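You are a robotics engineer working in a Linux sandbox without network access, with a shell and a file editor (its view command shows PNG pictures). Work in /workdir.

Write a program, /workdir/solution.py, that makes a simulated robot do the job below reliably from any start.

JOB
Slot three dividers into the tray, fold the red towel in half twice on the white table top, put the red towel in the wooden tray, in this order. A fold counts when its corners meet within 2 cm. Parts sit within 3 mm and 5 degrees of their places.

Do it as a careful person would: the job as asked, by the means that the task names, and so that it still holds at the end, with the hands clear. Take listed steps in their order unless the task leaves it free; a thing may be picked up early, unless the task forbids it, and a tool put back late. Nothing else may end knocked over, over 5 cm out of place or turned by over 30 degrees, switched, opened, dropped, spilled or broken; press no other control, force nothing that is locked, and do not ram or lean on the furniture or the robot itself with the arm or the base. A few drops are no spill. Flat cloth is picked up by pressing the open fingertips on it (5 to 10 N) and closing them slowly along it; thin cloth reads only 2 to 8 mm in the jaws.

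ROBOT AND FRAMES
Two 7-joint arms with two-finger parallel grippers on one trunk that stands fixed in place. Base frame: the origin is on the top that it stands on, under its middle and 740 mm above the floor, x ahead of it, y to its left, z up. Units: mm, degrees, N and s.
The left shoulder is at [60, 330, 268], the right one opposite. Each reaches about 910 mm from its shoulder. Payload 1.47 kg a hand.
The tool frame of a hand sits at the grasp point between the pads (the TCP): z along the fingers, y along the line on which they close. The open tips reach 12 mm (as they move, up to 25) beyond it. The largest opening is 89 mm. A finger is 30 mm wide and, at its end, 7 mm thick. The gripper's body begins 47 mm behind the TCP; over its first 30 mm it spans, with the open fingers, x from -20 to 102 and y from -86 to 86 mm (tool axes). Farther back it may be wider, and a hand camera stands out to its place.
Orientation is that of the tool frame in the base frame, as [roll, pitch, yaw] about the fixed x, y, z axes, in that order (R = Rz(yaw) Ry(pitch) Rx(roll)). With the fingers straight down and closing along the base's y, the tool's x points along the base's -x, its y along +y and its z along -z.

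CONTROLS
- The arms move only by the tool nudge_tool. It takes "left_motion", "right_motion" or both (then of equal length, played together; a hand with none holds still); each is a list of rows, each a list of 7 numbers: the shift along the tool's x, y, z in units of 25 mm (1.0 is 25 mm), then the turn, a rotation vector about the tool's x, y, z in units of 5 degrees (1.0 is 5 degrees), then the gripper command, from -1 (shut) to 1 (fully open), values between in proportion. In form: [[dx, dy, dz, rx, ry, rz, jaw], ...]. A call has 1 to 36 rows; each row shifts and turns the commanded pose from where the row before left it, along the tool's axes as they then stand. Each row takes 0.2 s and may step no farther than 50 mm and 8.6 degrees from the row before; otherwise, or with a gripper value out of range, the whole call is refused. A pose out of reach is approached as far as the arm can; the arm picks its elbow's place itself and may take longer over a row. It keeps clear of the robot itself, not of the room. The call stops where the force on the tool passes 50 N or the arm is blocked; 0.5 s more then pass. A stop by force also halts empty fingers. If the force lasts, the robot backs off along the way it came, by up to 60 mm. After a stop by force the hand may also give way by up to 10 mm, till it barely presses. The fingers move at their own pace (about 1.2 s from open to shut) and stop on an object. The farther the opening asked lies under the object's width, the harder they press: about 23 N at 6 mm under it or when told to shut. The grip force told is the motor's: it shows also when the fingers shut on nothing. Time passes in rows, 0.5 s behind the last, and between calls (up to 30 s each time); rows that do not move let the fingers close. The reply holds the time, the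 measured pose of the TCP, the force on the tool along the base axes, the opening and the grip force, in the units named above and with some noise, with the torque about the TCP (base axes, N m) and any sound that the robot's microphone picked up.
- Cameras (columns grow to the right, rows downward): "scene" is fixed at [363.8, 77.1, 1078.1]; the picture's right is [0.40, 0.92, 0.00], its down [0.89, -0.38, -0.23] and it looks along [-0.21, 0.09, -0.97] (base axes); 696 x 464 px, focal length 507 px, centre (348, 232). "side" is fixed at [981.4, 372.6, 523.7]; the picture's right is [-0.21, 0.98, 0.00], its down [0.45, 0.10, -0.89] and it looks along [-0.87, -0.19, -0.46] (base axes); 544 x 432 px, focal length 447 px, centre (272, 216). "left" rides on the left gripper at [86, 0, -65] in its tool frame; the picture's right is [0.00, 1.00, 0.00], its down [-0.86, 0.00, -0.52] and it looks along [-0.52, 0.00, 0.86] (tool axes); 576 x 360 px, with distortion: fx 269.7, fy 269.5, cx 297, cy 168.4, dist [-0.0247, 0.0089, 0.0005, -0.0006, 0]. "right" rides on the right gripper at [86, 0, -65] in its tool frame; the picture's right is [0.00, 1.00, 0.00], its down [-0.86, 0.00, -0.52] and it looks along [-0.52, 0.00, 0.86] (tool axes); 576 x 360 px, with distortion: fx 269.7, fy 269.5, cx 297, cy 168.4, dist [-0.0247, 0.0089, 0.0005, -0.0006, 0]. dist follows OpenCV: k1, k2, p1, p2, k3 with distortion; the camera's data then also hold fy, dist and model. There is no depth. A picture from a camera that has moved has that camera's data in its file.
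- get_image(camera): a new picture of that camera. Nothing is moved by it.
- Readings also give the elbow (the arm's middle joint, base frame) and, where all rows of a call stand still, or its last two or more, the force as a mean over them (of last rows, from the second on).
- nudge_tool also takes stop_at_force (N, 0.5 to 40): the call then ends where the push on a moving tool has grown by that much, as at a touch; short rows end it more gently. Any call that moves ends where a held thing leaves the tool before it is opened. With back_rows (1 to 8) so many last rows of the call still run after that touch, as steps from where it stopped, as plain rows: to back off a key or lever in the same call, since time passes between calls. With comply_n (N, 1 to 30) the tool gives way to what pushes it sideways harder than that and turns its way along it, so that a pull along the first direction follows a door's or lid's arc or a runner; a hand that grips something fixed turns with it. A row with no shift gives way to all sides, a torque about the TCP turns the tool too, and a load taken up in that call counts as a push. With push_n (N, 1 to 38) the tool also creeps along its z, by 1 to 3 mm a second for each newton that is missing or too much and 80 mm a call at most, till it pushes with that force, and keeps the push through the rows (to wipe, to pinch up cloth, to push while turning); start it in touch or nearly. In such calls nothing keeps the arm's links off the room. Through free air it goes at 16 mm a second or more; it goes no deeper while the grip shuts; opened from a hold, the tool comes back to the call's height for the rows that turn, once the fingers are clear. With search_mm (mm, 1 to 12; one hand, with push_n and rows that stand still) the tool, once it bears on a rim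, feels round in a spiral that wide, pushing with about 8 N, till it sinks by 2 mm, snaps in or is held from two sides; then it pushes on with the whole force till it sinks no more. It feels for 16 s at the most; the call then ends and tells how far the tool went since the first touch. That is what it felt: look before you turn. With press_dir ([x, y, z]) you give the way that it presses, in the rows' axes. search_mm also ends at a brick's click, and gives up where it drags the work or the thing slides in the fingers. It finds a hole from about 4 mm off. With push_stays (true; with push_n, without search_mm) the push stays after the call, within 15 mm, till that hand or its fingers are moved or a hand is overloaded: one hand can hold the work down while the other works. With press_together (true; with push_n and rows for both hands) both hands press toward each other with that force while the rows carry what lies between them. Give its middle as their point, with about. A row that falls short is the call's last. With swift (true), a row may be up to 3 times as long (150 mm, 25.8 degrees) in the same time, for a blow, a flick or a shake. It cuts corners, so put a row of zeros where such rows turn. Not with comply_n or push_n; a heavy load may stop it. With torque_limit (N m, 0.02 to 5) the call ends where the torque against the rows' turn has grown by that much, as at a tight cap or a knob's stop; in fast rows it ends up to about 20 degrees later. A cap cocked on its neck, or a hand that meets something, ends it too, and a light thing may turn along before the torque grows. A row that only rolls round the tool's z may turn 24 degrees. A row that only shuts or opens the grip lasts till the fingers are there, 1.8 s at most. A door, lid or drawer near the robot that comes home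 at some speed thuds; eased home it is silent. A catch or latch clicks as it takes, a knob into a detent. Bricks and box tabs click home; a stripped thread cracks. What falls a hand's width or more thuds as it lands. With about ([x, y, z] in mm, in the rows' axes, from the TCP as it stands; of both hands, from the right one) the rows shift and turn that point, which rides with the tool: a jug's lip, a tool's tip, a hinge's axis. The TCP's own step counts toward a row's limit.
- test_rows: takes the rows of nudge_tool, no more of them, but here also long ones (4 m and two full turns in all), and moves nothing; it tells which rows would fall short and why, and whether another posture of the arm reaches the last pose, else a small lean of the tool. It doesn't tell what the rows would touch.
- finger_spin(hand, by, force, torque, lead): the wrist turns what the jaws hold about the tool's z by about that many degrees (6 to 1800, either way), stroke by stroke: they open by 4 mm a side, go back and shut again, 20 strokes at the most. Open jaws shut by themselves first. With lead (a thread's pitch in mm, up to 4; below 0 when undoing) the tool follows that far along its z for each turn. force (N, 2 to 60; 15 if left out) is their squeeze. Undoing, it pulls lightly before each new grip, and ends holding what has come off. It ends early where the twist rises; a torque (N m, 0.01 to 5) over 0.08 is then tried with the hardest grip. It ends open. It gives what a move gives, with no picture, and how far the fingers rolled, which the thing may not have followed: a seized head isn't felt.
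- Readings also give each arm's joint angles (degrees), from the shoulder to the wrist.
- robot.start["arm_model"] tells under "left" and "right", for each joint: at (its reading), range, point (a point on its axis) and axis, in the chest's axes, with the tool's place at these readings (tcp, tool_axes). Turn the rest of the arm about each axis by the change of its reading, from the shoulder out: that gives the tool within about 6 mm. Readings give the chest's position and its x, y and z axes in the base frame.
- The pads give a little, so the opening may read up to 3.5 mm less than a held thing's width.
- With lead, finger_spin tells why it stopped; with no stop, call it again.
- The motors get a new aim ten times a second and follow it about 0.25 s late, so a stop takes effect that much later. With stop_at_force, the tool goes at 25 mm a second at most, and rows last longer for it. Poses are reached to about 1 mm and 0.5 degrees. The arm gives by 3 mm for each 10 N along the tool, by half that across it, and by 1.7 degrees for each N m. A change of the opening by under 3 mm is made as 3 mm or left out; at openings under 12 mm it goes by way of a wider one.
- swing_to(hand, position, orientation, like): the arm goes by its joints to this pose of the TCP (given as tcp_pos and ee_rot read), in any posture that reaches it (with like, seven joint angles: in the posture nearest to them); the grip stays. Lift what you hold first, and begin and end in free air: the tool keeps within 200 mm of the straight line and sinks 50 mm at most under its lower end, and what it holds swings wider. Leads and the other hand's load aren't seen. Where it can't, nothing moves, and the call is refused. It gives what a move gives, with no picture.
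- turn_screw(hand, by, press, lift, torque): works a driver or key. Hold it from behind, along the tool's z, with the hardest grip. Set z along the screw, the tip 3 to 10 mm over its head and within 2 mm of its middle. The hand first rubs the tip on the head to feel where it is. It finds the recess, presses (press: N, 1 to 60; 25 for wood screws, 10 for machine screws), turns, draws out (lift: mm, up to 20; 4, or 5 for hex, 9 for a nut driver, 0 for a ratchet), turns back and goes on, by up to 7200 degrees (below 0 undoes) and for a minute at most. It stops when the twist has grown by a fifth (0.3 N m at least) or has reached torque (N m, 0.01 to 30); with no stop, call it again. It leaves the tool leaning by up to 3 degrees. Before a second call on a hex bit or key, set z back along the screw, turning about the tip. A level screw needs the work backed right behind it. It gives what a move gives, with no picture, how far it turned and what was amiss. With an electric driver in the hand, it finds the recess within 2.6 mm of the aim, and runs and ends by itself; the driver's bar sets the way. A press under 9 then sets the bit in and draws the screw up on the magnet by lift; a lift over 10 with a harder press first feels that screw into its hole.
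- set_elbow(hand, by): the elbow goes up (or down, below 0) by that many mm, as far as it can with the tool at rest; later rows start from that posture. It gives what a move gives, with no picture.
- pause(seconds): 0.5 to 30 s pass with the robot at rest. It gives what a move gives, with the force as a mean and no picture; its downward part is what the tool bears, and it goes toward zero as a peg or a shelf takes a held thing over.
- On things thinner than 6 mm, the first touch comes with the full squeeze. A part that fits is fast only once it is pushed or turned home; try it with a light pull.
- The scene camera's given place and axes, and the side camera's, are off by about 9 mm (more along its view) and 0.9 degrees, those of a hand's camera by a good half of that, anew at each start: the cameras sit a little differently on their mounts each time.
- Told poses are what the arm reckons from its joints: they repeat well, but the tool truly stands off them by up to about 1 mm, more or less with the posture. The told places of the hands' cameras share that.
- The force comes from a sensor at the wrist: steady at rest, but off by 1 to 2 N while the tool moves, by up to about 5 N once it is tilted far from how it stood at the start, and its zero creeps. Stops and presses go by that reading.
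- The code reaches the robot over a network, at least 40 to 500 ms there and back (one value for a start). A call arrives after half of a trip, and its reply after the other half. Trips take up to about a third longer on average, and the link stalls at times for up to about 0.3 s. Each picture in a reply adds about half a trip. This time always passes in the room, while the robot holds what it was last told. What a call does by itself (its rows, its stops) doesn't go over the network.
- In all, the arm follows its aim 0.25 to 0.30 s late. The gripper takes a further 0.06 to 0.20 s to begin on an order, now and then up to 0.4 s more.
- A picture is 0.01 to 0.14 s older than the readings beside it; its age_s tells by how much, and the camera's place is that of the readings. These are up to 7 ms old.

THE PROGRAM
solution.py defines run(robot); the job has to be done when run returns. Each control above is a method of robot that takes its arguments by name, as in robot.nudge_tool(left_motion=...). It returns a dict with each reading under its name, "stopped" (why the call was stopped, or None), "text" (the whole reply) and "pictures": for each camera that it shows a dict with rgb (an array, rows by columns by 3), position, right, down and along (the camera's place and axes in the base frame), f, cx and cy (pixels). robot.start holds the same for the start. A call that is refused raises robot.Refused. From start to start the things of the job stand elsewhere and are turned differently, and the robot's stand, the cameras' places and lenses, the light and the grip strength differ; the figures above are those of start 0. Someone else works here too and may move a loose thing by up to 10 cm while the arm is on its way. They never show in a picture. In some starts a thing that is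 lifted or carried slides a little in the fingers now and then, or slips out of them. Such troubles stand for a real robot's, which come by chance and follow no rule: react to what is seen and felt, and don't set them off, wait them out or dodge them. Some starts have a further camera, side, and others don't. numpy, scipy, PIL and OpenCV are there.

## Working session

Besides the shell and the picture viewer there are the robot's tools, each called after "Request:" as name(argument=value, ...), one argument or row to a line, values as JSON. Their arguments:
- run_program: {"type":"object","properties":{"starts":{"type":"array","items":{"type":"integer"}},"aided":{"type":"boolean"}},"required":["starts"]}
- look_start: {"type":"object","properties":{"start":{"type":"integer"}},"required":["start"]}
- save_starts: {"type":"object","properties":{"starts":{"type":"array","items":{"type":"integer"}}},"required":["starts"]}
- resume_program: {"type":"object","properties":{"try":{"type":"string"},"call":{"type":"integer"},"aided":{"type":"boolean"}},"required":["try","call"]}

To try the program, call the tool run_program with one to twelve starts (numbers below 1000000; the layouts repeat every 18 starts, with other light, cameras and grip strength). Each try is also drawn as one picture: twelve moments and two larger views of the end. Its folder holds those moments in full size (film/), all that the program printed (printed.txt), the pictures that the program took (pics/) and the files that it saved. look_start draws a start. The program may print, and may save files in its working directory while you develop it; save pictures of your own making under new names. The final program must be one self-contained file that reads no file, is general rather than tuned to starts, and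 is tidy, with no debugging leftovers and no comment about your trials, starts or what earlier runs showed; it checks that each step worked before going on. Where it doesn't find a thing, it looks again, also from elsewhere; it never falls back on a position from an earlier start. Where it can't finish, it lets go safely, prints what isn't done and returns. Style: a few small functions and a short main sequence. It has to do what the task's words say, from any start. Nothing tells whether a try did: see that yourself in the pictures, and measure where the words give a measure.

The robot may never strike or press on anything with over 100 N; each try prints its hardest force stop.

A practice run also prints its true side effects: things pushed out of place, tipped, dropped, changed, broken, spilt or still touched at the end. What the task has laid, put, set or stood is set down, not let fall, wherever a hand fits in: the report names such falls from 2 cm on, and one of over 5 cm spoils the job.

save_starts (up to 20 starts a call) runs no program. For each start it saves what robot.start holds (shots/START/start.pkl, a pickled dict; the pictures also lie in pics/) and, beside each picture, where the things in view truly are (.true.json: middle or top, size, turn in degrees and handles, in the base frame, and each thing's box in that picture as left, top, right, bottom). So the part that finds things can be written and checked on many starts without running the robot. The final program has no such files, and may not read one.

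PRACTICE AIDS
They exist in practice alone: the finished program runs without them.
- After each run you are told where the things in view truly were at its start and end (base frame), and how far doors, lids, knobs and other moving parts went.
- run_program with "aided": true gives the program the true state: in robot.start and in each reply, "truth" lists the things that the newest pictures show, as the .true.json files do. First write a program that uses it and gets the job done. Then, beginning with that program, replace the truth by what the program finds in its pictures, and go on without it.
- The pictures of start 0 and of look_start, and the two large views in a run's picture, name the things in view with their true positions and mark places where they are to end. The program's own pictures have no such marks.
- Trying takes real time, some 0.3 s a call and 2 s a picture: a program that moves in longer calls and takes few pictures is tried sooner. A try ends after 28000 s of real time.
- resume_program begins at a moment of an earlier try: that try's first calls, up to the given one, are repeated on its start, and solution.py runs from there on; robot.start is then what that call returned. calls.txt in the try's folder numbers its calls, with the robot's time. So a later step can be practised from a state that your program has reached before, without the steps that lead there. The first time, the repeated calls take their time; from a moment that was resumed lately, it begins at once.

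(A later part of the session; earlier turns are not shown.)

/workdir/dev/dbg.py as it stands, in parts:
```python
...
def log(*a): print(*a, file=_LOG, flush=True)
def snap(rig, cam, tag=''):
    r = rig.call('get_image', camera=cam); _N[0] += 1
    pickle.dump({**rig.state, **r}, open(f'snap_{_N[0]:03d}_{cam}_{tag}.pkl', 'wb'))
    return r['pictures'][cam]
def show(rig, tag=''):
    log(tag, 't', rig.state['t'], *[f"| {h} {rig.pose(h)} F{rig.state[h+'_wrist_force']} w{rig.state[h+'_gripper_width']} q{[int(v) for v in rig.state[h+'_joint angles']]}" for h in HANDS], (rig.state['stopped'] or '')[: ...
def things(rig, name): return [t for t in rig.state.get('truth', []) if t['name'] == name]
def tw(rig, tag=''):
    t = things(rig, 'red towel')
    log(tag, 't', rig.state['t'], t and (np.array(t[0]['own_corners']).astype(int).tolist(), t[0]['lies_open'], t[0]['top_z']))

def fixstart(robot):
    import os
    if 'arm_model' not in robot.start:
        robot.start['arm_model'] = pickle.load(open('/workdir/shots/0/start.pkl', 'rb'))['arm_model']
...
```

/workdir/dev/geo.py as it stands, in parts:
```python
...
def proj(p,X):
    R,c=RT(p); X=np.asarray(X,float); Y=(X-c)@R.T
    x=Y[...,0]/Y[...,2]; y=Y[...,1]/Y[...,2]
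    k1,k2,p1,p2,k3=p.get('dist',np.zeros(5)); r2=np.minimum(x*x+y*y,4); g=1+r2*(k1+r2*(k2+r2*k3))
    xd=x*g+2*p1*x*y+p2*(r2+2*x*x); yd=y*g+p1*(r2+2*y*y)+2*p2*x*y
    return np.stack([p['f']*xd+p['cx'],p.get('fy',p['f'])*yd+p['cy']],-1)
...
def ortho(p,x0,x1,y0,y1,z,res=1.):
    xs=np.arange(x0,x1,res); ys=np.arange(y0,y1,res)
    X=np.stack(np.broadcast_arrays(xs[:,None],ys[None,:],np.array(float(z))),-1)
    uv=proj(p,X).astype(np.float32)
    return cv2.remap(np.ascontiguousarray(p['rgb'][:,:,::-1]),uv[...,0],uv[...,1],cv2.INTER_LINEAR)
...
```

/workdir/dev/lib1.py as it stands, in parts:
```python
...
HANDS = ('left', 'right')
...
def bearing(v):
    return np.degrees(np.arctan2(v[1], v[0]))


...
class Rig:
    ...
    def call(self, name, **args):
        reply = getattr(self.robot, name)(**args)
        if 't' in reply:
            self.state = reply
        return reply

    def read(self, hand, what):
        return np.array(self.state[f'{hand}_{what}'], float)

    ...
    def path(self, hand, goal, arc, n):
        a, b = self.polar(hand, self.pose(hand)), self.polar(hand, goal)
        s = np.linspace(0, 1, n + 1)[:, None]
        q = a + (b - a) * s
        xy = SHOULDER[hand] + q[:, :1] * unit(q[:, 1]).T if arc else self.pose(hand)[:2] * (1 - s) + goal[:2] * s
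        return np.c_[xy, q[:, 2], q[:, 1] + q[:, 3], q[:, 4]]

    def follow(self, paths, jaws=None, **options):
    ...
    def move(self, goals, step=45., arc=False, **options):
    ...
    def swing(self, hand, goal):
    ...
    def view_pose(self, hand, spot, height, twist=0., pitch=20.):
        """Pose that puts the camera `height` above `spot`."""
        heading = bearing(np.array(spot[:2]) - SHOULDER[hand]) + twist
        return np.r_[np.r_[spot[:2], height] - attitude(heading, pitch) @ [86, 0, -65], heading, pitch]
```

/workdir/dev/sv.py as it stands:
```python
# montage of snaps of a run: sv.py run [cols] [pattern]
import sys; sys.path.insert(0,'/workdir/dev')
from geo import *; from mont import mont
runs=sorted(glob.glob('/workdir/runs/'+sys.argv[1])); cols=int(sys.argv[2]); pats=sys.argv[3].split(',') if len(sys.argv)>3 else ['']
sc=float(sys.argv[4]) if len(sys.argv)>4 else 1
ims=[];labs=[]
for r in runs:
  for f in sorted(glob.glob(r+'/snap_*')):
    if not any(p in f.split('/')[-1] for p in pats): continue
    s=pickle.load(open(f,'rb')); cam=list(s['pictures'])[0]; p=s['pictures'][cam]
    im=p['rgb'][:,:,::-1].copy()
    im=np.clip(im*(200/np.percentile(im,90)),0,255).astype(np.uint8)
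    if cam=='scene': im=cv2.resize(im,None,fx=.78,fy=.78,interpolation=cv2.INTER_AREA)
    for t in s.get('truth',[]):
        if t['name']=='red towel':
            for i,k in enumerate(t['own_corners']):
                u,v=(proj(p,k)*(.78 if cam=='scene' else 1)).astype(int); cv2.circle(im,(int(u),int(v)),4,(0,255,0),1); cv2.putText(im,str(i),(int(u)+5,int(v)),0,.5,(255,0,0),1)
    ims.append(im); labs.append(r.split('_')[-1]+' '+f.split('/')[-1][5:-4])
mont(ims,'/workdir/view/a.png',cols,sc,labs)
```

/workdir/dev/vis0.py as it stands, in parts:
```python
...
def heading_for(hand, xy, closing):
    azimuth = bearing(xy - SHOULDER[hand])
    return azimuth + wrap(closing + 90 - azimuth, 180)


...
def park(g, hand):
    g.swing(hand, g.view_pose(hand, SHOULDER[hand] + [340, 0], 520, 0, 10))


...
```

Request:
resume_program(
  try="runs/014_start16",
  call=58,
  aided=true,
)

```text
start 16: the program ran to its end; ended at 162 s after 24 calls; force stops 0; side effects: none; picture: runs/015_start16/film.png
truly, at the start (base frame, mm): tray divider middle [202.0, 131.0, 30.0], turned -27.0 degrees; tray divider middle [184.0, 96.0, 30.0], turned -27.0 degrees; tray divider middle [166.0, 60.0, 30.0], turned -27.0 degrees; red towel middle [237.0, -160.0, 19.0], its own corners [[176.0, -231.0, 1.0], [275.0, -259.0, 1.0], [335.0, -42.0, 1.0], [170.0, -8.0, 1.0]], 27% lying open; white table top top [300.0, -250.0, 0.0], turned -90.0 degrees; wooden tray top [125.0, -600.0, 6.0], turned -90.0 degrees; wooden tray middle [178.0, -600.0, 20.0], turned -90.0 degrees; slotted block middle [184.0, 96.0, 11.0], turned -27.0 degrees
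truly, at the end (base frame, mm): tray divider middle [202.0, 131.0, 30.0], turned -27.0 degrees; tray divider middle [184.0, 96.0, 30.0], turned -27.0 degrees; tray divider middle [166.0, 60.0, 30.0], turned -27.0 degrees; red towel middle [331.0, -210.0, 3.0], its own corners [[246.0, -96.0, 21.0], [409.0, -9.0, 1.0], [519.0, -394.0, 1.0], [220.0, -422.0, 22.0]], 87% lying open; white table top top [300.0, -250.0, 0.0], turned -90.0 degrees; wooden tray top [125.0, -600.0, 6.0], turned -90.0 degrees
```

```bash
cd /workdir; cut -c1-200 runs/015_start16/log.txt | sed -E 's/ q\[[^]]*\]//g'; python3 dev/ov.py '015_start16' 2 flat 560 .65
```

```text
a t 133.0 ([[492, -62, 283], [428, -23, 31], [566, -412, 12], [502, -387, 276]], 0.16, 296.0)
a t 135.3 ([[413, -62, 234], [411, -32, 1], [545, -404, 1], [422, -386, 226]], 0.33, 247.0)
a t 138.5 ([[294, -63, 104], [420, -21, 1], [526, -401, 1], [298, -386, 98]], 0.66, 118.0)
a t 142.7 ([[233, -62, 9], [413, -10, 1], [520, -396, 1], [241, -385, 2]], 0.81, 24.0)
 t 142.7 | left [239.9 -46.3  34.9  -0.2   0. ] F[0.7, -1.3, 2.5] w2.0 | right [ 239.  -393.2   33.9   -0.1   -0.3] F[0.5, 0.7, -0.1] w2.5 q[20, -52, -65, 179, -65, 52, 19
open t 145.0 ([[229, -77, 10], [409, -9, 1], [519, -394, 1], [228, -390, 21]], 0.84, 33.0)
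up t 147.1 ([[246, -96, 21], [409, -9, 1], [519, -394, 1], [220, -422, 22]], 0.87, 28.0)
 t 147.1 | left [239.7 -46.2 119.8   0.2   0.1] F[-0.1, -0.2, 0.0] w49.6 | right [ 240.  -393.9  119.6   -0.1    0.3] F[-0.1, 0.0, 0.0] w49.6 q[30, -58, -51, 164, -37, 78, 
 t 153.5 ([[246, -96, 21], [409, -9, 1], [519, -394, 1], [220, -422, 22]], 0.87, 28.0)
 t 159.6 ([[246, -96, 21], [409, -9, 1], [519, -394, 1], [220, -422, 22]], 0.87, 28.0)
```

View /workdir/view/a.png

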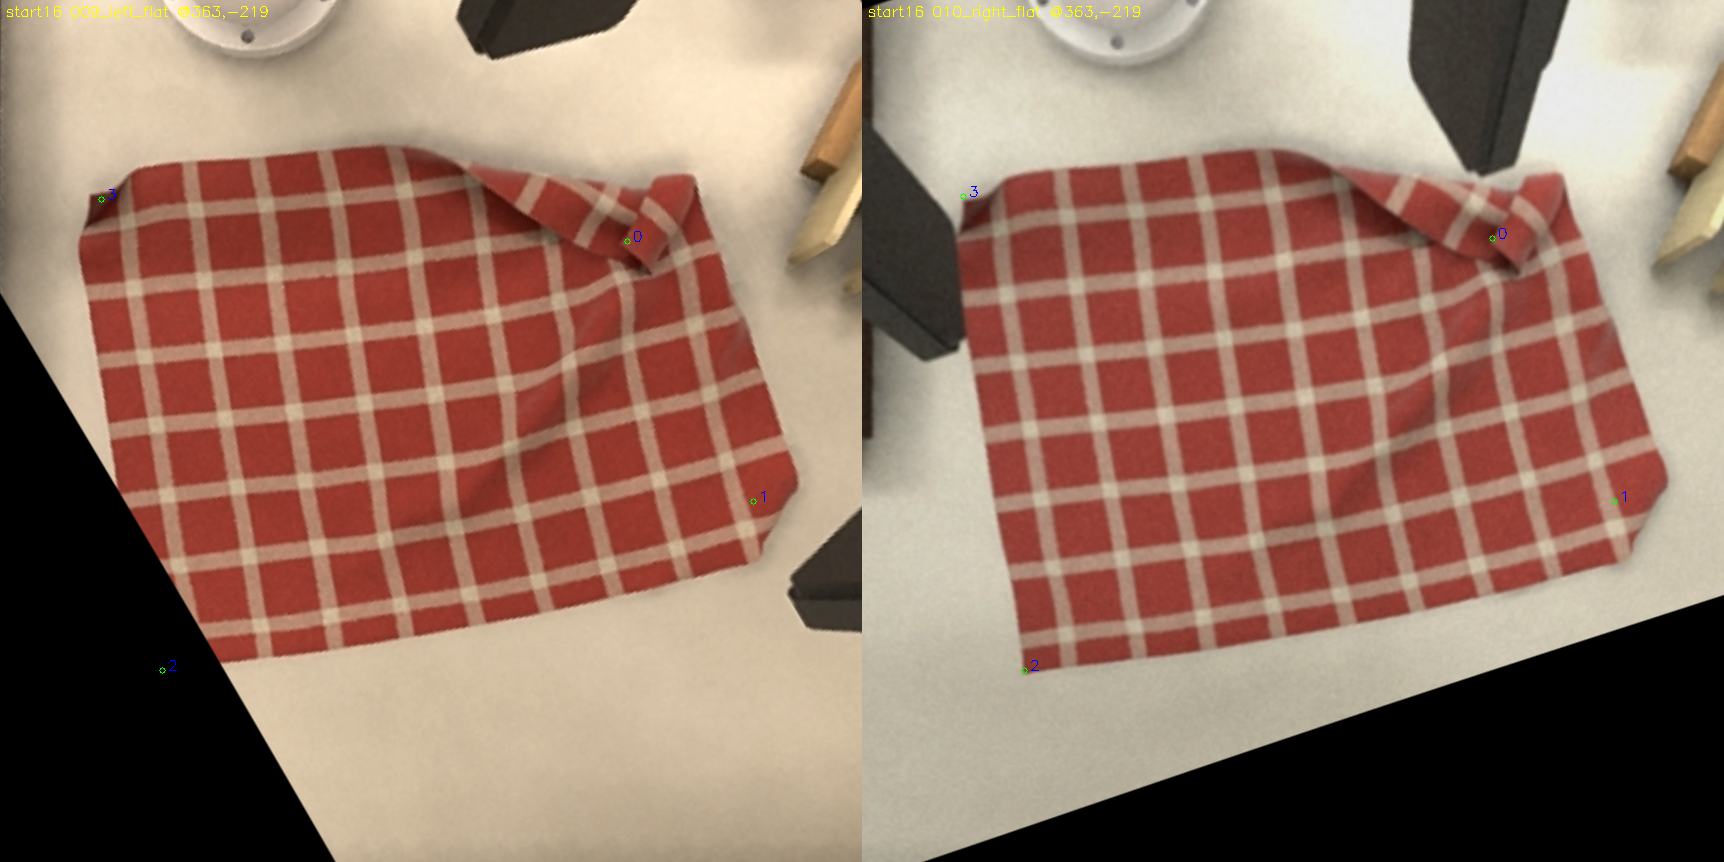

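```bash
cd /workdir; tail -1 runs/015_start16/calls.txt; cat >> dev/dbg.py <<'E'
def truth(g, tag):
    snap(g, 'scene', tag); tw(g, tag); return np.array(things(g, 'red towel')[0]['own_corners'])
E
cat > dev/e13.py <<'E'
def run(robot):
    g = Rig(robot); fixstart(robot)
    g.jaw = {'left': 0, 'right': 0}
    def stroke(h, a, b, z, tag, **o):
        a, b = np.array(a, float), np.array(b, float); hd = heading_for(h, a, bearing(b - a))
        g.swing(h, [*a, 110, hd, 0]); g.move({h: [*a, z + 3, hd, 0]}, step=25); g.move({h: [*a, z, hd, 0]}); snap(g, h, tag)
        g.move({h: [*b, z, hd, 0]}, step=10, **o); show(g, tag); truth(g, tag)
        g.move({h: [*b, 110, hd, 0]}); truth(g, tag)
    def look(tag):
        g.swing('left', g.view_pose('left', [350, -220], 430, 0, 25)); snap(g, 'left', tag); park(g, 'left')
    stroke('right', [280, -365], [200, -440], 29, 's3'); park(g, 'right')
    stroke('left', [290, -140], [190, -20], 29, 's0'); look('hover')
    g.swing('right', [370, -290, 100, 0, 0]); g.move({'right': [370, -290, 32, 0, 0]}); g.move({'right': [370, -290, 15, 0, 0]}, step=3, stop_at_force=6); show(g, 'pin')
    stroke('left', [290, -140], [190, -20], 27, 's0p', push_n=2)
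    stroke('left', [370, -70], [470, 30], 27, 's1p', push_n=2)
    g.move({'right': [370, -290, 120, 0, 0]}); park(g, 'right'); look('pressed')
E
cat dev/lib1.py dev/dbg.py dev/vis0.py dev/e13.py > solution.py
```

```text
82 161.8 s swing_to
```

Request:
resume_program(
  try="runs/015_start16",
  call=82,
  aided=true,
)

```text
start 16: the program ran to its end; ended at 232 s after 44 calls; force stops 0; side effects: none; picture: runs/016_start16/film.png
truly, at the start (base frame, mm): tray divider middle [202.0, 131.0, 30.0], turned -27.0 degrees; tray divider middle [184.0, 96.0, 30.0], turned -27.0 degrees; tray divider middle [166.0, 60.0, 30.0], turned -27.0 degrees; red towel middle [237.0, -160.0, 19.0], its own corners [[176.0, -231.0, 1.0], [275.0, -259.0, 1.0], [335.0, -42.0, 1.0], [170.0, -8.0, 1.0]], 27% lying open; white table top top [300.0, -250.0, 0.0], turned -90.0 degrees; wooden tray top [125.0, -600.0, 6.0], turned -90.0 degrees; wooden tray middle [178.0, -600.0, 20.0], turned -90.0 degrees; slotted block middle [184.0, 96.0, 11.0], turned -27.0 degrees
truly, at the end (base frame, mm): tray divider middle [202.0, 131.0, 30.0], turned -27.0 degrees; tray divider middle [184.0, 96.0, 30.0], turned -27.0 degrees; tray divider middle [164.0, 61.0, 30.0], turned -26.0 degrees; red towel middle [209.0, -55.0, 10.0], its own corners [[131.0, -3.0, 28.0], [328.0, 12.0, 1.0], [387.0, -153.0, 1.0], [84.0, -240.0, 15.0]], 51% lying open; white table top top [300.0, -250.0, 0.0], turned -90.0 degrees; wooden tray top [125.0, -600.0, 6.0], turned -90.0 degrees
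```

```bash
cd /workdir; cut -c1-200 runs/016_start16/log.txt | sed -E 's/ q\[[^]]*\]//g'; python3 dev/sv.py '016_start16' 3 left,right
```

```text
ELBOW nudge_tool right [-220.1, -412.1, 325.9] [6, -79, -82, 180, -82, 79, 53]
s3 t 171.9 | left [326.2 330.  441.    0.   10.2] F[0.1, -0.3, -0.1] w88.8 | right [ 201.  -439.1   28.5  -46.8    0. ] F[-0.1, 0.2, -0.3] w0.0 q[6, -79, -82, 180, -82, 79,
s3 t 171.9 ([[245, -97, 20], [409, -9, 1], [518, -394, 1], [198, -447, 1]], 0.88, 29.0)
ELBOW nudge_tool right [-179.8, -486.0, 349.1] [23, -78, -62, 165, -51, 94, 57]
s3 t 173.7 ([[245, -97, 20], [409, -9, 1], [518, -394, 1], [201, -443, 14]], 0.88, 29.0)
s0 t 186.2 | left [190.4 -18.9  30.5 219.6   0.1] F[0.2, -0.1, 0.1] w0.0 | right [ 326.8 -329.5  440.8    0.2   10. ] F[-0.1, -0.2, 0.1] w0.0 
s0 t 186.2 ([[158, -20, 28], [338, 35, 1], [463, -264, 1], [159, -350, 14]], 0.77, 36.0)
s0 t 187.9 ([[156, -21, 30], [338, 36, 1], [463, -263, 1], [158, -349, 14]], 0.77, 35.0)
pin t 198.6 | left [326.5 330.2 441.   -0.1  10. ] F[0.1, -0.3, 0.0] w0.0 | right [ 371.7 -289.7   26.6    0.3   -0.2] F[0.2, -0.3, 1.1] w0.0 sto
s0p t 208.4 | left [190.  -18.7  26.2 219.5  -0.4] F[0.4, -0.4, 0.9] w0.0 | right [ 370.1 -289.8   26.4    0.3   -0.2] F[-0.2, 0.1, -0.3] w0.0 
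s0p t 208.4 ([[133, -3, 28], [327, 13, 1], [383, -150, 1], [84, -240, 15]], 0.5, 39.0)
s0p t 210.1 ([[131, -3, 28], [328, 12, 1], [387, -153, 1], [84, -240, 15]], 0.51, 36.0)
s1p t 220.2 | left [471.2  30.7  24.6 -44.9   0.1] F[0.0, 0.3, 0.6] w0.0 | right [ 370.1 -289.8   26.5    0.3   -0.2] F[-0.1, 0.0, -0.2] w0.0 
s1p t 220.2 ([[131, -3, 28], [328, 12, 1], [387, -153, 1], [84, -240, 15]], 0.51, 36.0)
s1p t 221.9 ([[131, -3, 28], [328, 12, 1], [387, -153, 1], [84, -240, 15]], 0.51, 36.0)
```

View /workdir/view/a.png

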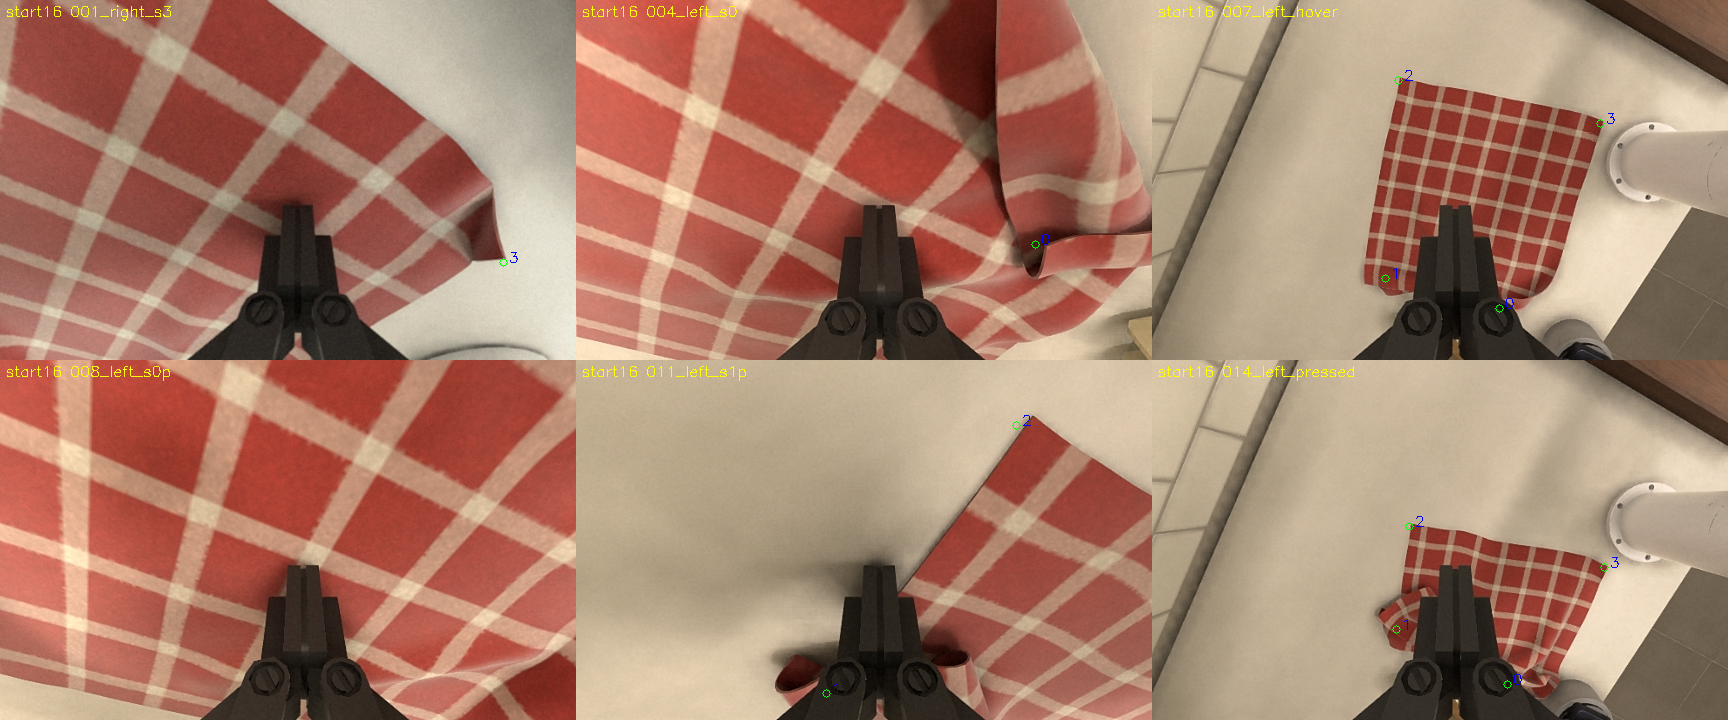

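```bash
cd /workdir; cat > dev/e14.py <<'E'
def run(robot):
    g = Rig(robot); fixstart(robot)
    g.jaw = {'left': 0, 'right': 0}; sg = -1; side = {'left': 1, 'right': -1}
    mid = sg * 200.; half = 172
    def at(x, z): return {h: np.array([x, mid + half * side[h], z, 0, 0.]) for h in HANDS}
    def fling(tag, pts, pre=2):
        g.move(at(300, 380), step=30); g.move(at(*pts[0]), step=30); g.call('pause', seconds=pre); truth(g, 'hang')
        t = g.state['t']
        g.follow({h: [at(*p)[h] for p in pts[1:]] for h in HANDS}, swift=True); log('dt', g.state['t'] - t); show(g); truth(g, tag)
        for h in HANDS: snap(g, h, tag)
    fling('f1', [(280, 350), (370, 350), (460, 350), (390, 280), (310, 170), (270, 100)])
    fling('f2', [(420, 350), (350, 350), (280, 350), (360, 350), (440, 350), (380, 280), (310, 170), (270, 100)])
    fling('f3', [(280, 350), (400, 360), (500, 350), (400, 250), (290, 150), (270, 100)])
E
cat dev/lib1.py dev/dbg.py dev/vis0.py dev/e14.py > solution.py
```

```text
(no output)
```

Request:
resume_program(
  try="runs/014_start16",
  call=58,
  aided=true,
)

```text
start 16: the program ran to its end; ended at 165 s after 24 calls; force stops 0; side effects: lt towel is still touched; picture: runs/017_start16/film.png
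truly, at the start (base frame, mm): tray divider middle [202.0, 131.0, 30.0], turned -27.0 degrees; tray divider middle [184.0, 96.0, 30.0], turned -27.0 degrees; tray divider middle [166.0, 60.0, 30.0], turned -27.0 degrees; red towel middle [237.0, -160.0, 19.0], its own corners [[176.0, -231.0, 1.0], [275.0, -259.0, 1.0], [335.0, -42.0, 1.0], [170.0, -8.0, 1.0]], 27% lying open; white table top top [300.0, -250.0, 0.0], turned -90.0 degrees; wooden tray top [125.0, -600.0, 6.0], turned -90.0 degrees; wooden tray middle [178.0, -600.0, 20.0], turned -90.0 degrees; slotted block middle [184.0, 96.0, 11.0], turned -27.0 degrees
truly, at the end (base frame, mm): tray divider middle [202.0, 131.0, 30.0], turned -27.0 degrees; tray divider middle [184.0, 96.0, 30.0], turned -27.0 degrees; tray divider middle [166.0, 60.0, 30.0], turned -27.0 degrees; red towel middle [341.0, -195.0, 19.0], its own corners [[264.0, -43.0, 74.0], [433.0, 10.0, 1.0], [511.0, -396.0, 1.0], [268.0, -364.0, 67.0]], 74% lying open; white table top top [300.0, -250.0, 0.0], turned -90.0 degrees; wooden tray top [125.0, -600.0, 6.0], turned -90.0 degrees; slotted block middle [184.0, 96.0, 11.0], turned -27.0 degrees; wooden tray middle [178.0, -600.0, 20.0], turned -90.0 degrees
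```

```bash
cd /workdir; cut -c1-200 runs/017_start16/log.txt | sed -E 's/ q\[[^]]*\]//g'; python3 dev/sv.py '017_start16' 3 _f
```

```text
hang t 135.2 ([[274, -44, 323], [219, 7, 72], [343, -388, 47], [275, -364, 317]], 0.16, 341.0)
dt 3.0
 t 138.2 | left [269.3 -27.2  99.4   0.2  -0.1] F[0.2, -0.4, 0.1] w2.0 | right [ 270.  -370.9  100.4   -0.2    0.2] F[0.0, 0.0, 0.1] w2.5 
f1 t 138.2 ([[262, -43, 73], [435, -4, 1], [516, -398, 1], [268, -363, 68]], 0.74, 88.0)
hang t 148.7 ([[413, -44, 323], [352, -5, 78], [471, -401, 53], [421, -366, 317]], 0.19, 337.0)
dt 2.9000000000000057
 t 151.6 | left [269.9 -27.7 100.5   0.   -0.2] F[-0.1, -0.3, 0.0] w2.0 | right [ 270.6 -371.2  100.3    0.     0.3] F[0.1, 0.1, -0.3] w2.5
f2 t 151.6 ([[263, -44, 74], [415, -2, 1], [448, -400, 1], [268, -364, 67]], 0.65, 88.0)
hang t 160.7 ([[273, -45, 323], [216, 3, 71], [294, -403, 47], [276, -363, 317]], 0.18, 342.0)
dt 2.5
 t 163.2 | left [271.  -27.6 100.9  -0.2  -0.1] F[-0.2, -0.3, 0.0] w2.0 | right [ 269.2 -371.3   99.2    0.2   -0.2] F[-0.5, 0.1, -0.1] w2.5 q[14, -39, -29, 169, -21, 56, 
f3 t 163.2 ([[264, -44, 74], [433, 10, 1], [511, -396, 1], [267, -363, 66]], 0.74, 88.0)
```

View /workdir/view/a.png

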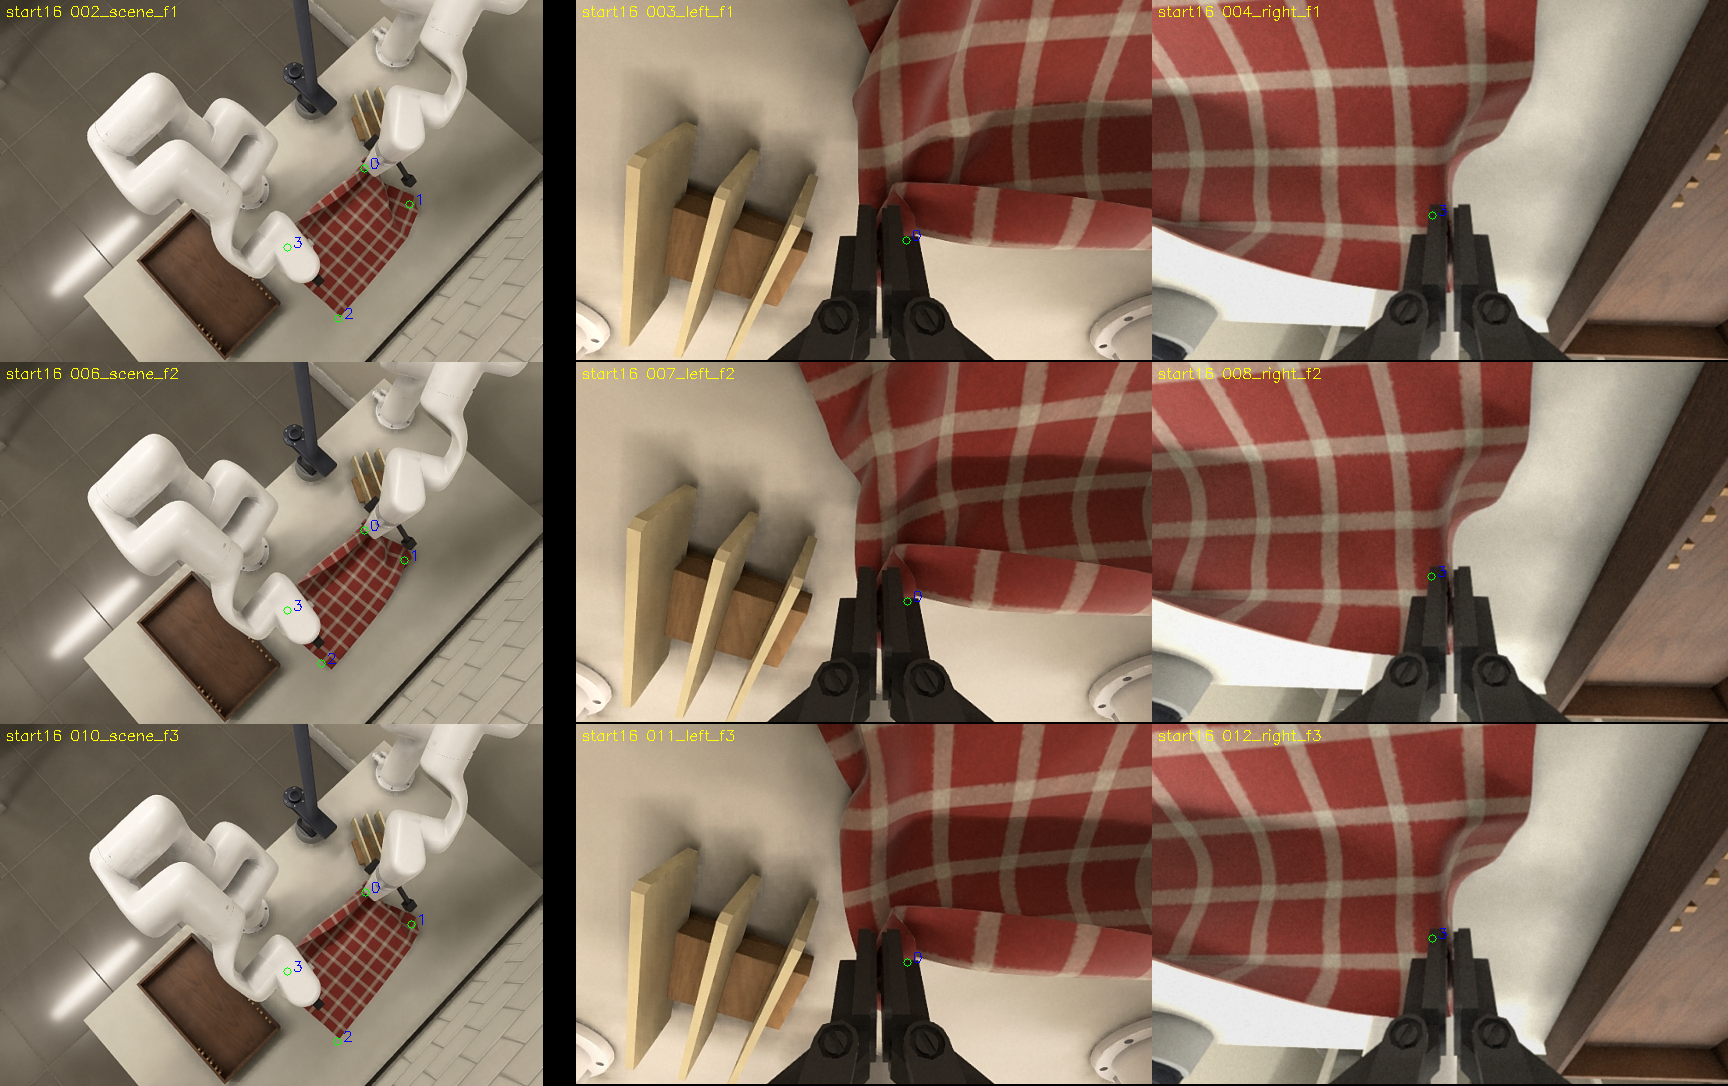

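```bash
cd /workdir; cat > /tmp/m.py <<'E'
import sys; sys.path.insert(0,'dev')
from geo import *
from scipy.ndimage import map_coordinates
from scipy.signal import find_peaks
for f in glob.glob('runs/015_start16/snap*flat*'):
    s=pickle.load(open(f,'rb')); p=list(s['pictures'].values())[0]
    def prof(a,b):
        a,b=np.array(a,float),np.array(b,float); n=np.linalg.norm(b-a); t=np.arange(0,n,.25)
        P=np.c_[a+np.outer(t/n,b-a),np.full(len(t),1.5)]; uv=proj(p,P)
        c=np.stack([map_coordinates(p['rgb'][...,k].astype(float),uv.T[::-1],order=1) for k in range(3)],1)
        r=np.log(c[:,0]+4)-np.log(c[:,1]+4); r-=r[:20].mean()
        hi=np.percentile(r,85); m=(r>hi*.55).astype(int); e=t[np.flatnonzero(np.diff(m))]
        print(np.round(e-e[0],1), 'hi',round(hi,2),'min inside',r[np.argmax(m)+40:-200].min().round(2))
    print(f)
    prof([190,-330],[560,-283]); prof([190,-375],[560,-330])
    prof([470,-440],[375,40]); prof([515,-440],[418,40]); prof([430,-450],[330,20])
E
python3 /tmp/m.py
```

```text
runs/015_start16/snap_009_left_flat.pkl
[ 0.  13.5 24.2 60.2 69.  86.5] hi 0.26 min inside -0.18
[ 0.  27.  39.  73.2 83.  99.2] hi 0.44 min inside -0.03
[  0.   47.8  55.8  91.5 103.5 135.  146.5 181.  192.5 225.5 237.5 271.  284.  317.5 329.  365.2 371.  411.5] hi 0.43 min inside 0.12
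[  0.   31.8  40.   75.8  86.5 122.2 132.  167.8 177.2 214.2 221.5 259.2 269.2 305.5 315.8 351.8 363.  375.2] hi 0.36 min inside 0.11
[  0.   17.   26.5  63.   72.   97.  211.2 242.2 390.  418.5] hi 0.8 min inside 0.11
runs/015_start16/snap_010_right_flat.pkl
[  0.   28.   40.5  73.5  84.8 117.  129.  162.8 174.2 188.5] hi 0.58 min inside -0.19
[  0.    0.5   5.8  28.2  41.5  73.5  86.  119.2 130.2 164.  176.  208.8 220.2 234.8] hi 0.67 min inside 0.01
[  0.   26.2  33.5  68.   81.5 110.  127.2 157.  167.5 202.5 213.  247.  258.8 290.5 305.2 314.8 315.2 336.2 350.2 383.8 392.  431.8] hi 0.3 min inside 0.02
[  0.   25.8  36.   64.5  85.   85.8  89.5  89.8 100.5 103.2 132.8 139.5 141.5 159.2 172.  205.8 215.8 252.2 260.  295.8 308.8 330.  331.5 332.5 334.5 335.5
 366.  368.2 378.5 379.8 404.  408.8] hi 0.35 min inside 0.03
[  0.   24.8  35.   68.8 181.  204.2 215.8 249.2 260.2 266.2 398.5 422.8] hi 0.66 min inside 0.02
```

```bash
cd /workdir; cat > /tmp/m.py <<'E'
import sys; sys.path.insert(0,'dev')
from geo import *
from scipy.interpolate import RBFInterpolator
from scipy.ndimage import maximum_filter, gaussian_filter
s=pickle.load(open(glob.glob('runs/015_start16/snap*right_flat*')[0],'rb')); p=s['pictures']['right']
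x0,y0,res=150,-480,.5
im=ortho(p,x0,580,y0,60,1.5,res); L=np.log(im+4.); g=L[...,1]
G=gaussian_filter(g,5); red=gaussian_filter(L[...,2]-L[...,1],30)
pk=np.argwhere((G==maximum_filter(G,41))&(red>np.percentile(red,70))); 
pk=np.array([q for q in pk if G[q[0],q[1]]>np.percentile(G,30)])
# seed near corner 2
P=pk*res+[x0,y0]; i0=np.linalg.norm(P-[497,-367],axis=1).argmin()
idx={(6,0):P[i0]}; e=np.array([[45,6.],[-7,44.5]])
todo=[(6,0)]
while todo:
    k=todo.pop(0)
    for d in ((1,0),(-1,0),(0,1),(0,-1)):
        n=(k[0]+d[0],k[1]+d[1])
        if n in idx or not(0<=n[0]<=6 and 0<=n[1]<=8): continue
        pred=idx[k]+np.array(d)@e; j=np.linalg.norm(P-pred,axis=1).argmin()
        if np.linalg.norm(P[j]-pred)<10: idx[n]=P[j]; todo.append(n)
print(len(idx)); Kk=np.array(list(idx)); V=np.array(list(idx.values()))
print('pitch', np.median([np.linalg.norm(idx[k]-idx[(k[0]+1,k[1])]) for k in idx if (k[0]+1,k[1]) in idx]), np.median([np.linalg.norm(idx[k]-idx[(k[0],k[1]+1)]) for k in idx if (k[0],k[1]+1) in idx]))
f=RBFInterpolator(Kk,V,smoothing=.3)
a,b=np.arange(-1.2,7.2,1/90),np.arange(-1.2,9.4,1/90)
W=f(np.stack(np.meshgrid(a,b,indexing='ij'),-1).reshape(-1,2)).reshape(len(a),len(b),2)
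uv=proj(p,np.dstack([W,np.full(W.shape[:2],1.5)])).astype(np.float32)
R=cv2.remap(p['rgb'][:,:,::-1].copy(),uv[...,0],uv[...,1],cv2.INTER_CUBIC); cv2.imwrite('view/a.png',R)
r=np.log(R[...,2]+4.)-np.log(R[...,1]+4.)
def edges(v,t): 
    v=v-np.percentile(v,3); m=(v>np.percentile(v,70)*.55).astype(int); return np.round(t[np.flatnonzero(np.diff(m))]*45,1)
for k in (.5,1.5,2.5): print(edges(r[:,np.abs(b-k)<.15].mean(1),a))
for k in (2.5,3.5,4.5,5.3): print(edges(r[np.abs(a-k)<.1].mean(0),b))
print('stripe red',r[np.abs(a-3)<.03][:,np.abs(b-2.5)<.1].mean(),'cross',r[np.abs(a-3)<.03][:,np.abs(b-2)<.03].mean(),'sq',r[np.abs(a-3.5)<.1][:,np.abs(b-2.5)<.1].mean(),'table',r[-20:,200:300].mean())
E
python3 /tmp/m.py
```

```text
1
pitch nan nan
numpy/_core/fromnumeric.py:3860: RuntimeWarning: Mean of empty slice.
  return _methods._mean(a, axis=axis, dtype=dtype,
numpy/_core/_methods.py:144: RuntimeWarning: invalid value encountered in scalar divide
  ret = ret.dtype.type(ret / rcount)
Traceback (most recent call last):
  File "/tmp/m.py", line 24, in <module>
    f=RBFInterpolator(Kk,V,smoothing=.3)
ValueError: At least 3 data points are required when `degree` is 1 and the number of dimensions is 2.
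```

View /workdir/view/a.png

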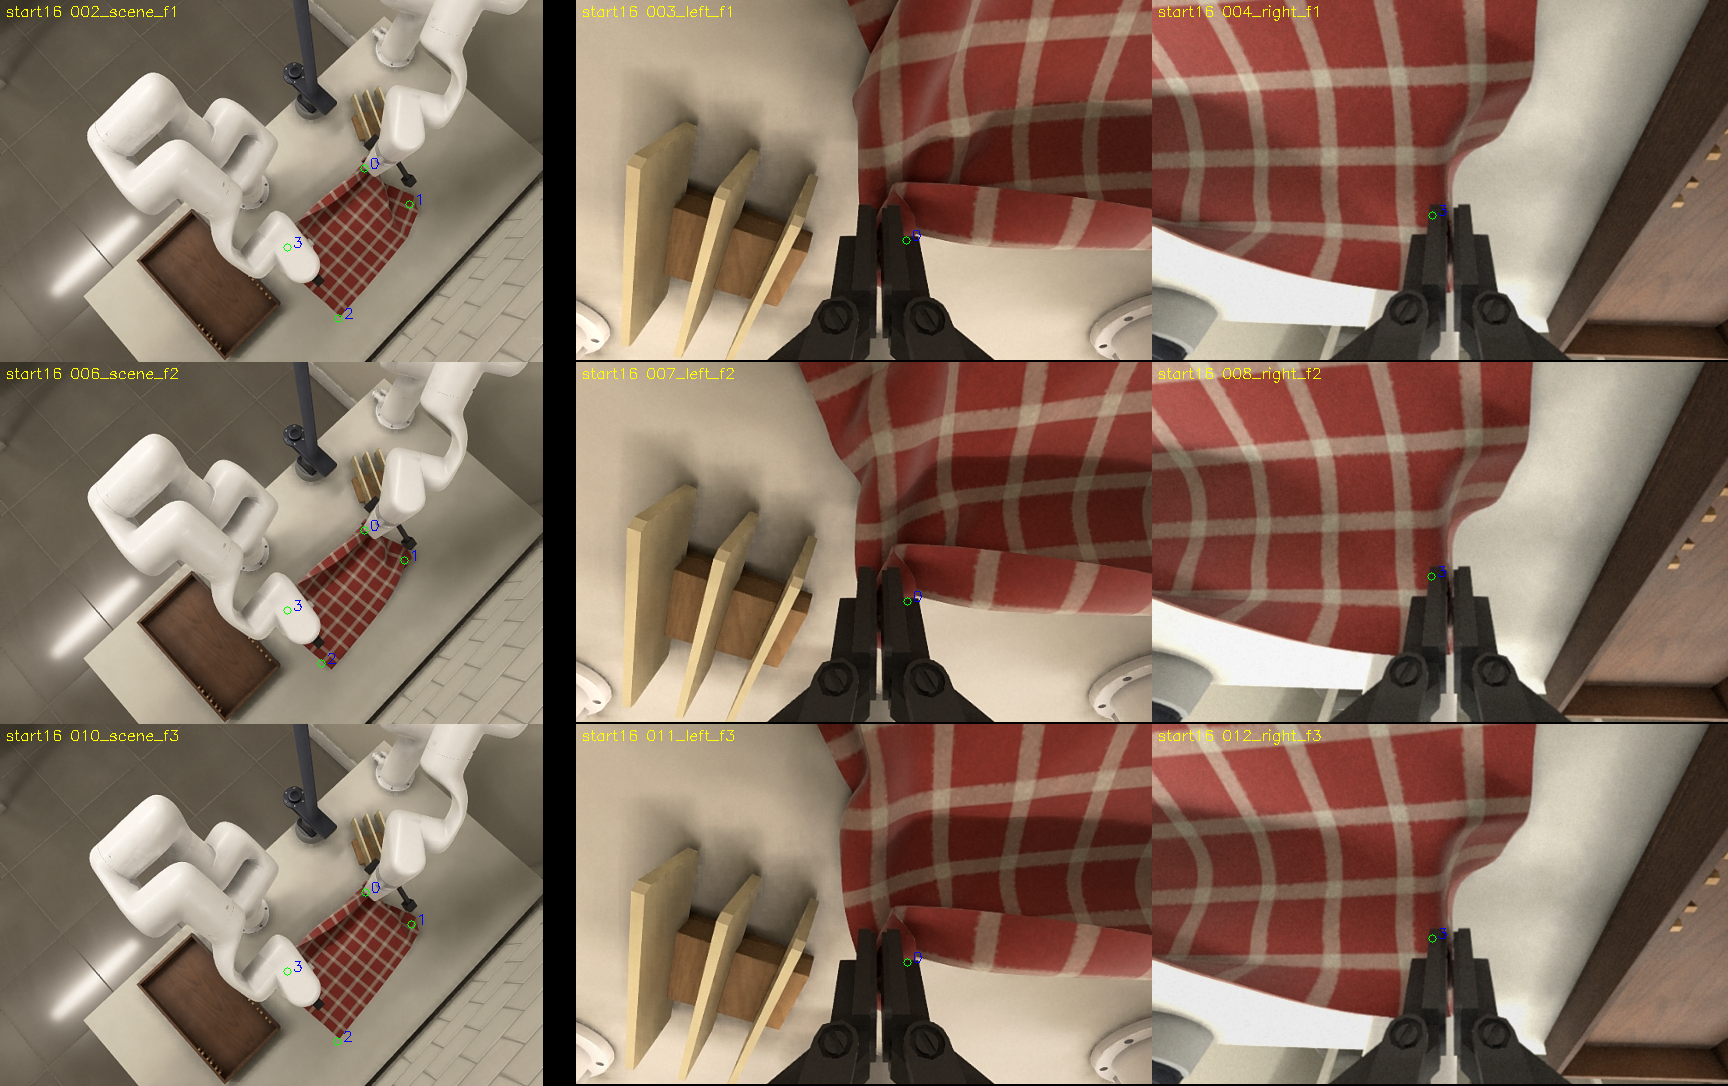

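```bash
cd /workdir; python3 - <<'E'
s=open('/tmp/m.py').read()
s=s.replace("G=gaussian_filter(g,5); red=gaussian_filter(L[...,2]-L[...,1],30)","G=gaussian_filter(g,7)-gaussian_filter(g,16); red=gaussian_filter(L[...,2]-L[...,1],20)")
s=s.replace("(red>np.percentile(red,70))","(red>.25)&(G>.1)").replace("pk=np.array([q for q in pk if G[q[0],q[1]]>np.percentile(G,30)])","")
s=s.replace("[497,-367]","[455,-376]").replace("idx={(6,0):P[i0]}","print(len(P),P[i0]); idx={(5,0):P[i0]}").replace("todo=[(6,0)]","todo=[(5,0)]")
open('/tmp/m.py','w').write(s)
E
python3 /tmp/m.py 2>&1 | tail -14
```

```text
168 [ 452. -375.]
58
pitch 44.63462781294362 45.10264841381994
[-32.5  -7.5   3.5  38.5  50.   84.5  95.  129.5 141.  175.  185.  219.5 230.5 264.  274.5 291. ]
[-30.5  -5.5   5.   39.   50.   84.5  95.  129.5 140.5 174.5 185.  219.  230.  265.  275.5 291. ]
[-31.   -5.5   4.5  39.   50.   84.5  95.  129.5 140.5 174.5 185.  220.  230.5 264.5 275.  291. ]
[-29.5  -5.5   5.5  39.5  50.   84.5  95.5 129.  139.5 174.  185.  219.  230.  265.5 277.  312.5 322.5 354.  367.  385.5]
[-30.   -5.5   5.   40.   50.5  84.5  95.5 129.5 140.  174.  185.  220.5 231.  264.5 274.5 308.5 319.5 355.  366.  391.5]
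[-30.   -6.    5.   40.   50.5  84.5  95.  130.  140.  174.  185.  218.5 229.  264.  275.5 309.5 320.  354.  364.5 396.5]
[-28.5  -5.    5.5  39.5  50.   84.5  95.5 130.5 140.5 174.5 185.5 219.5 230.  264.5 275.  309.  320.  354.  365.  401. ]
stripe red 0.20665987990950183 cross 0.05696349038138035 sq 0.8343319347821161 table 0.03573132273792018
```

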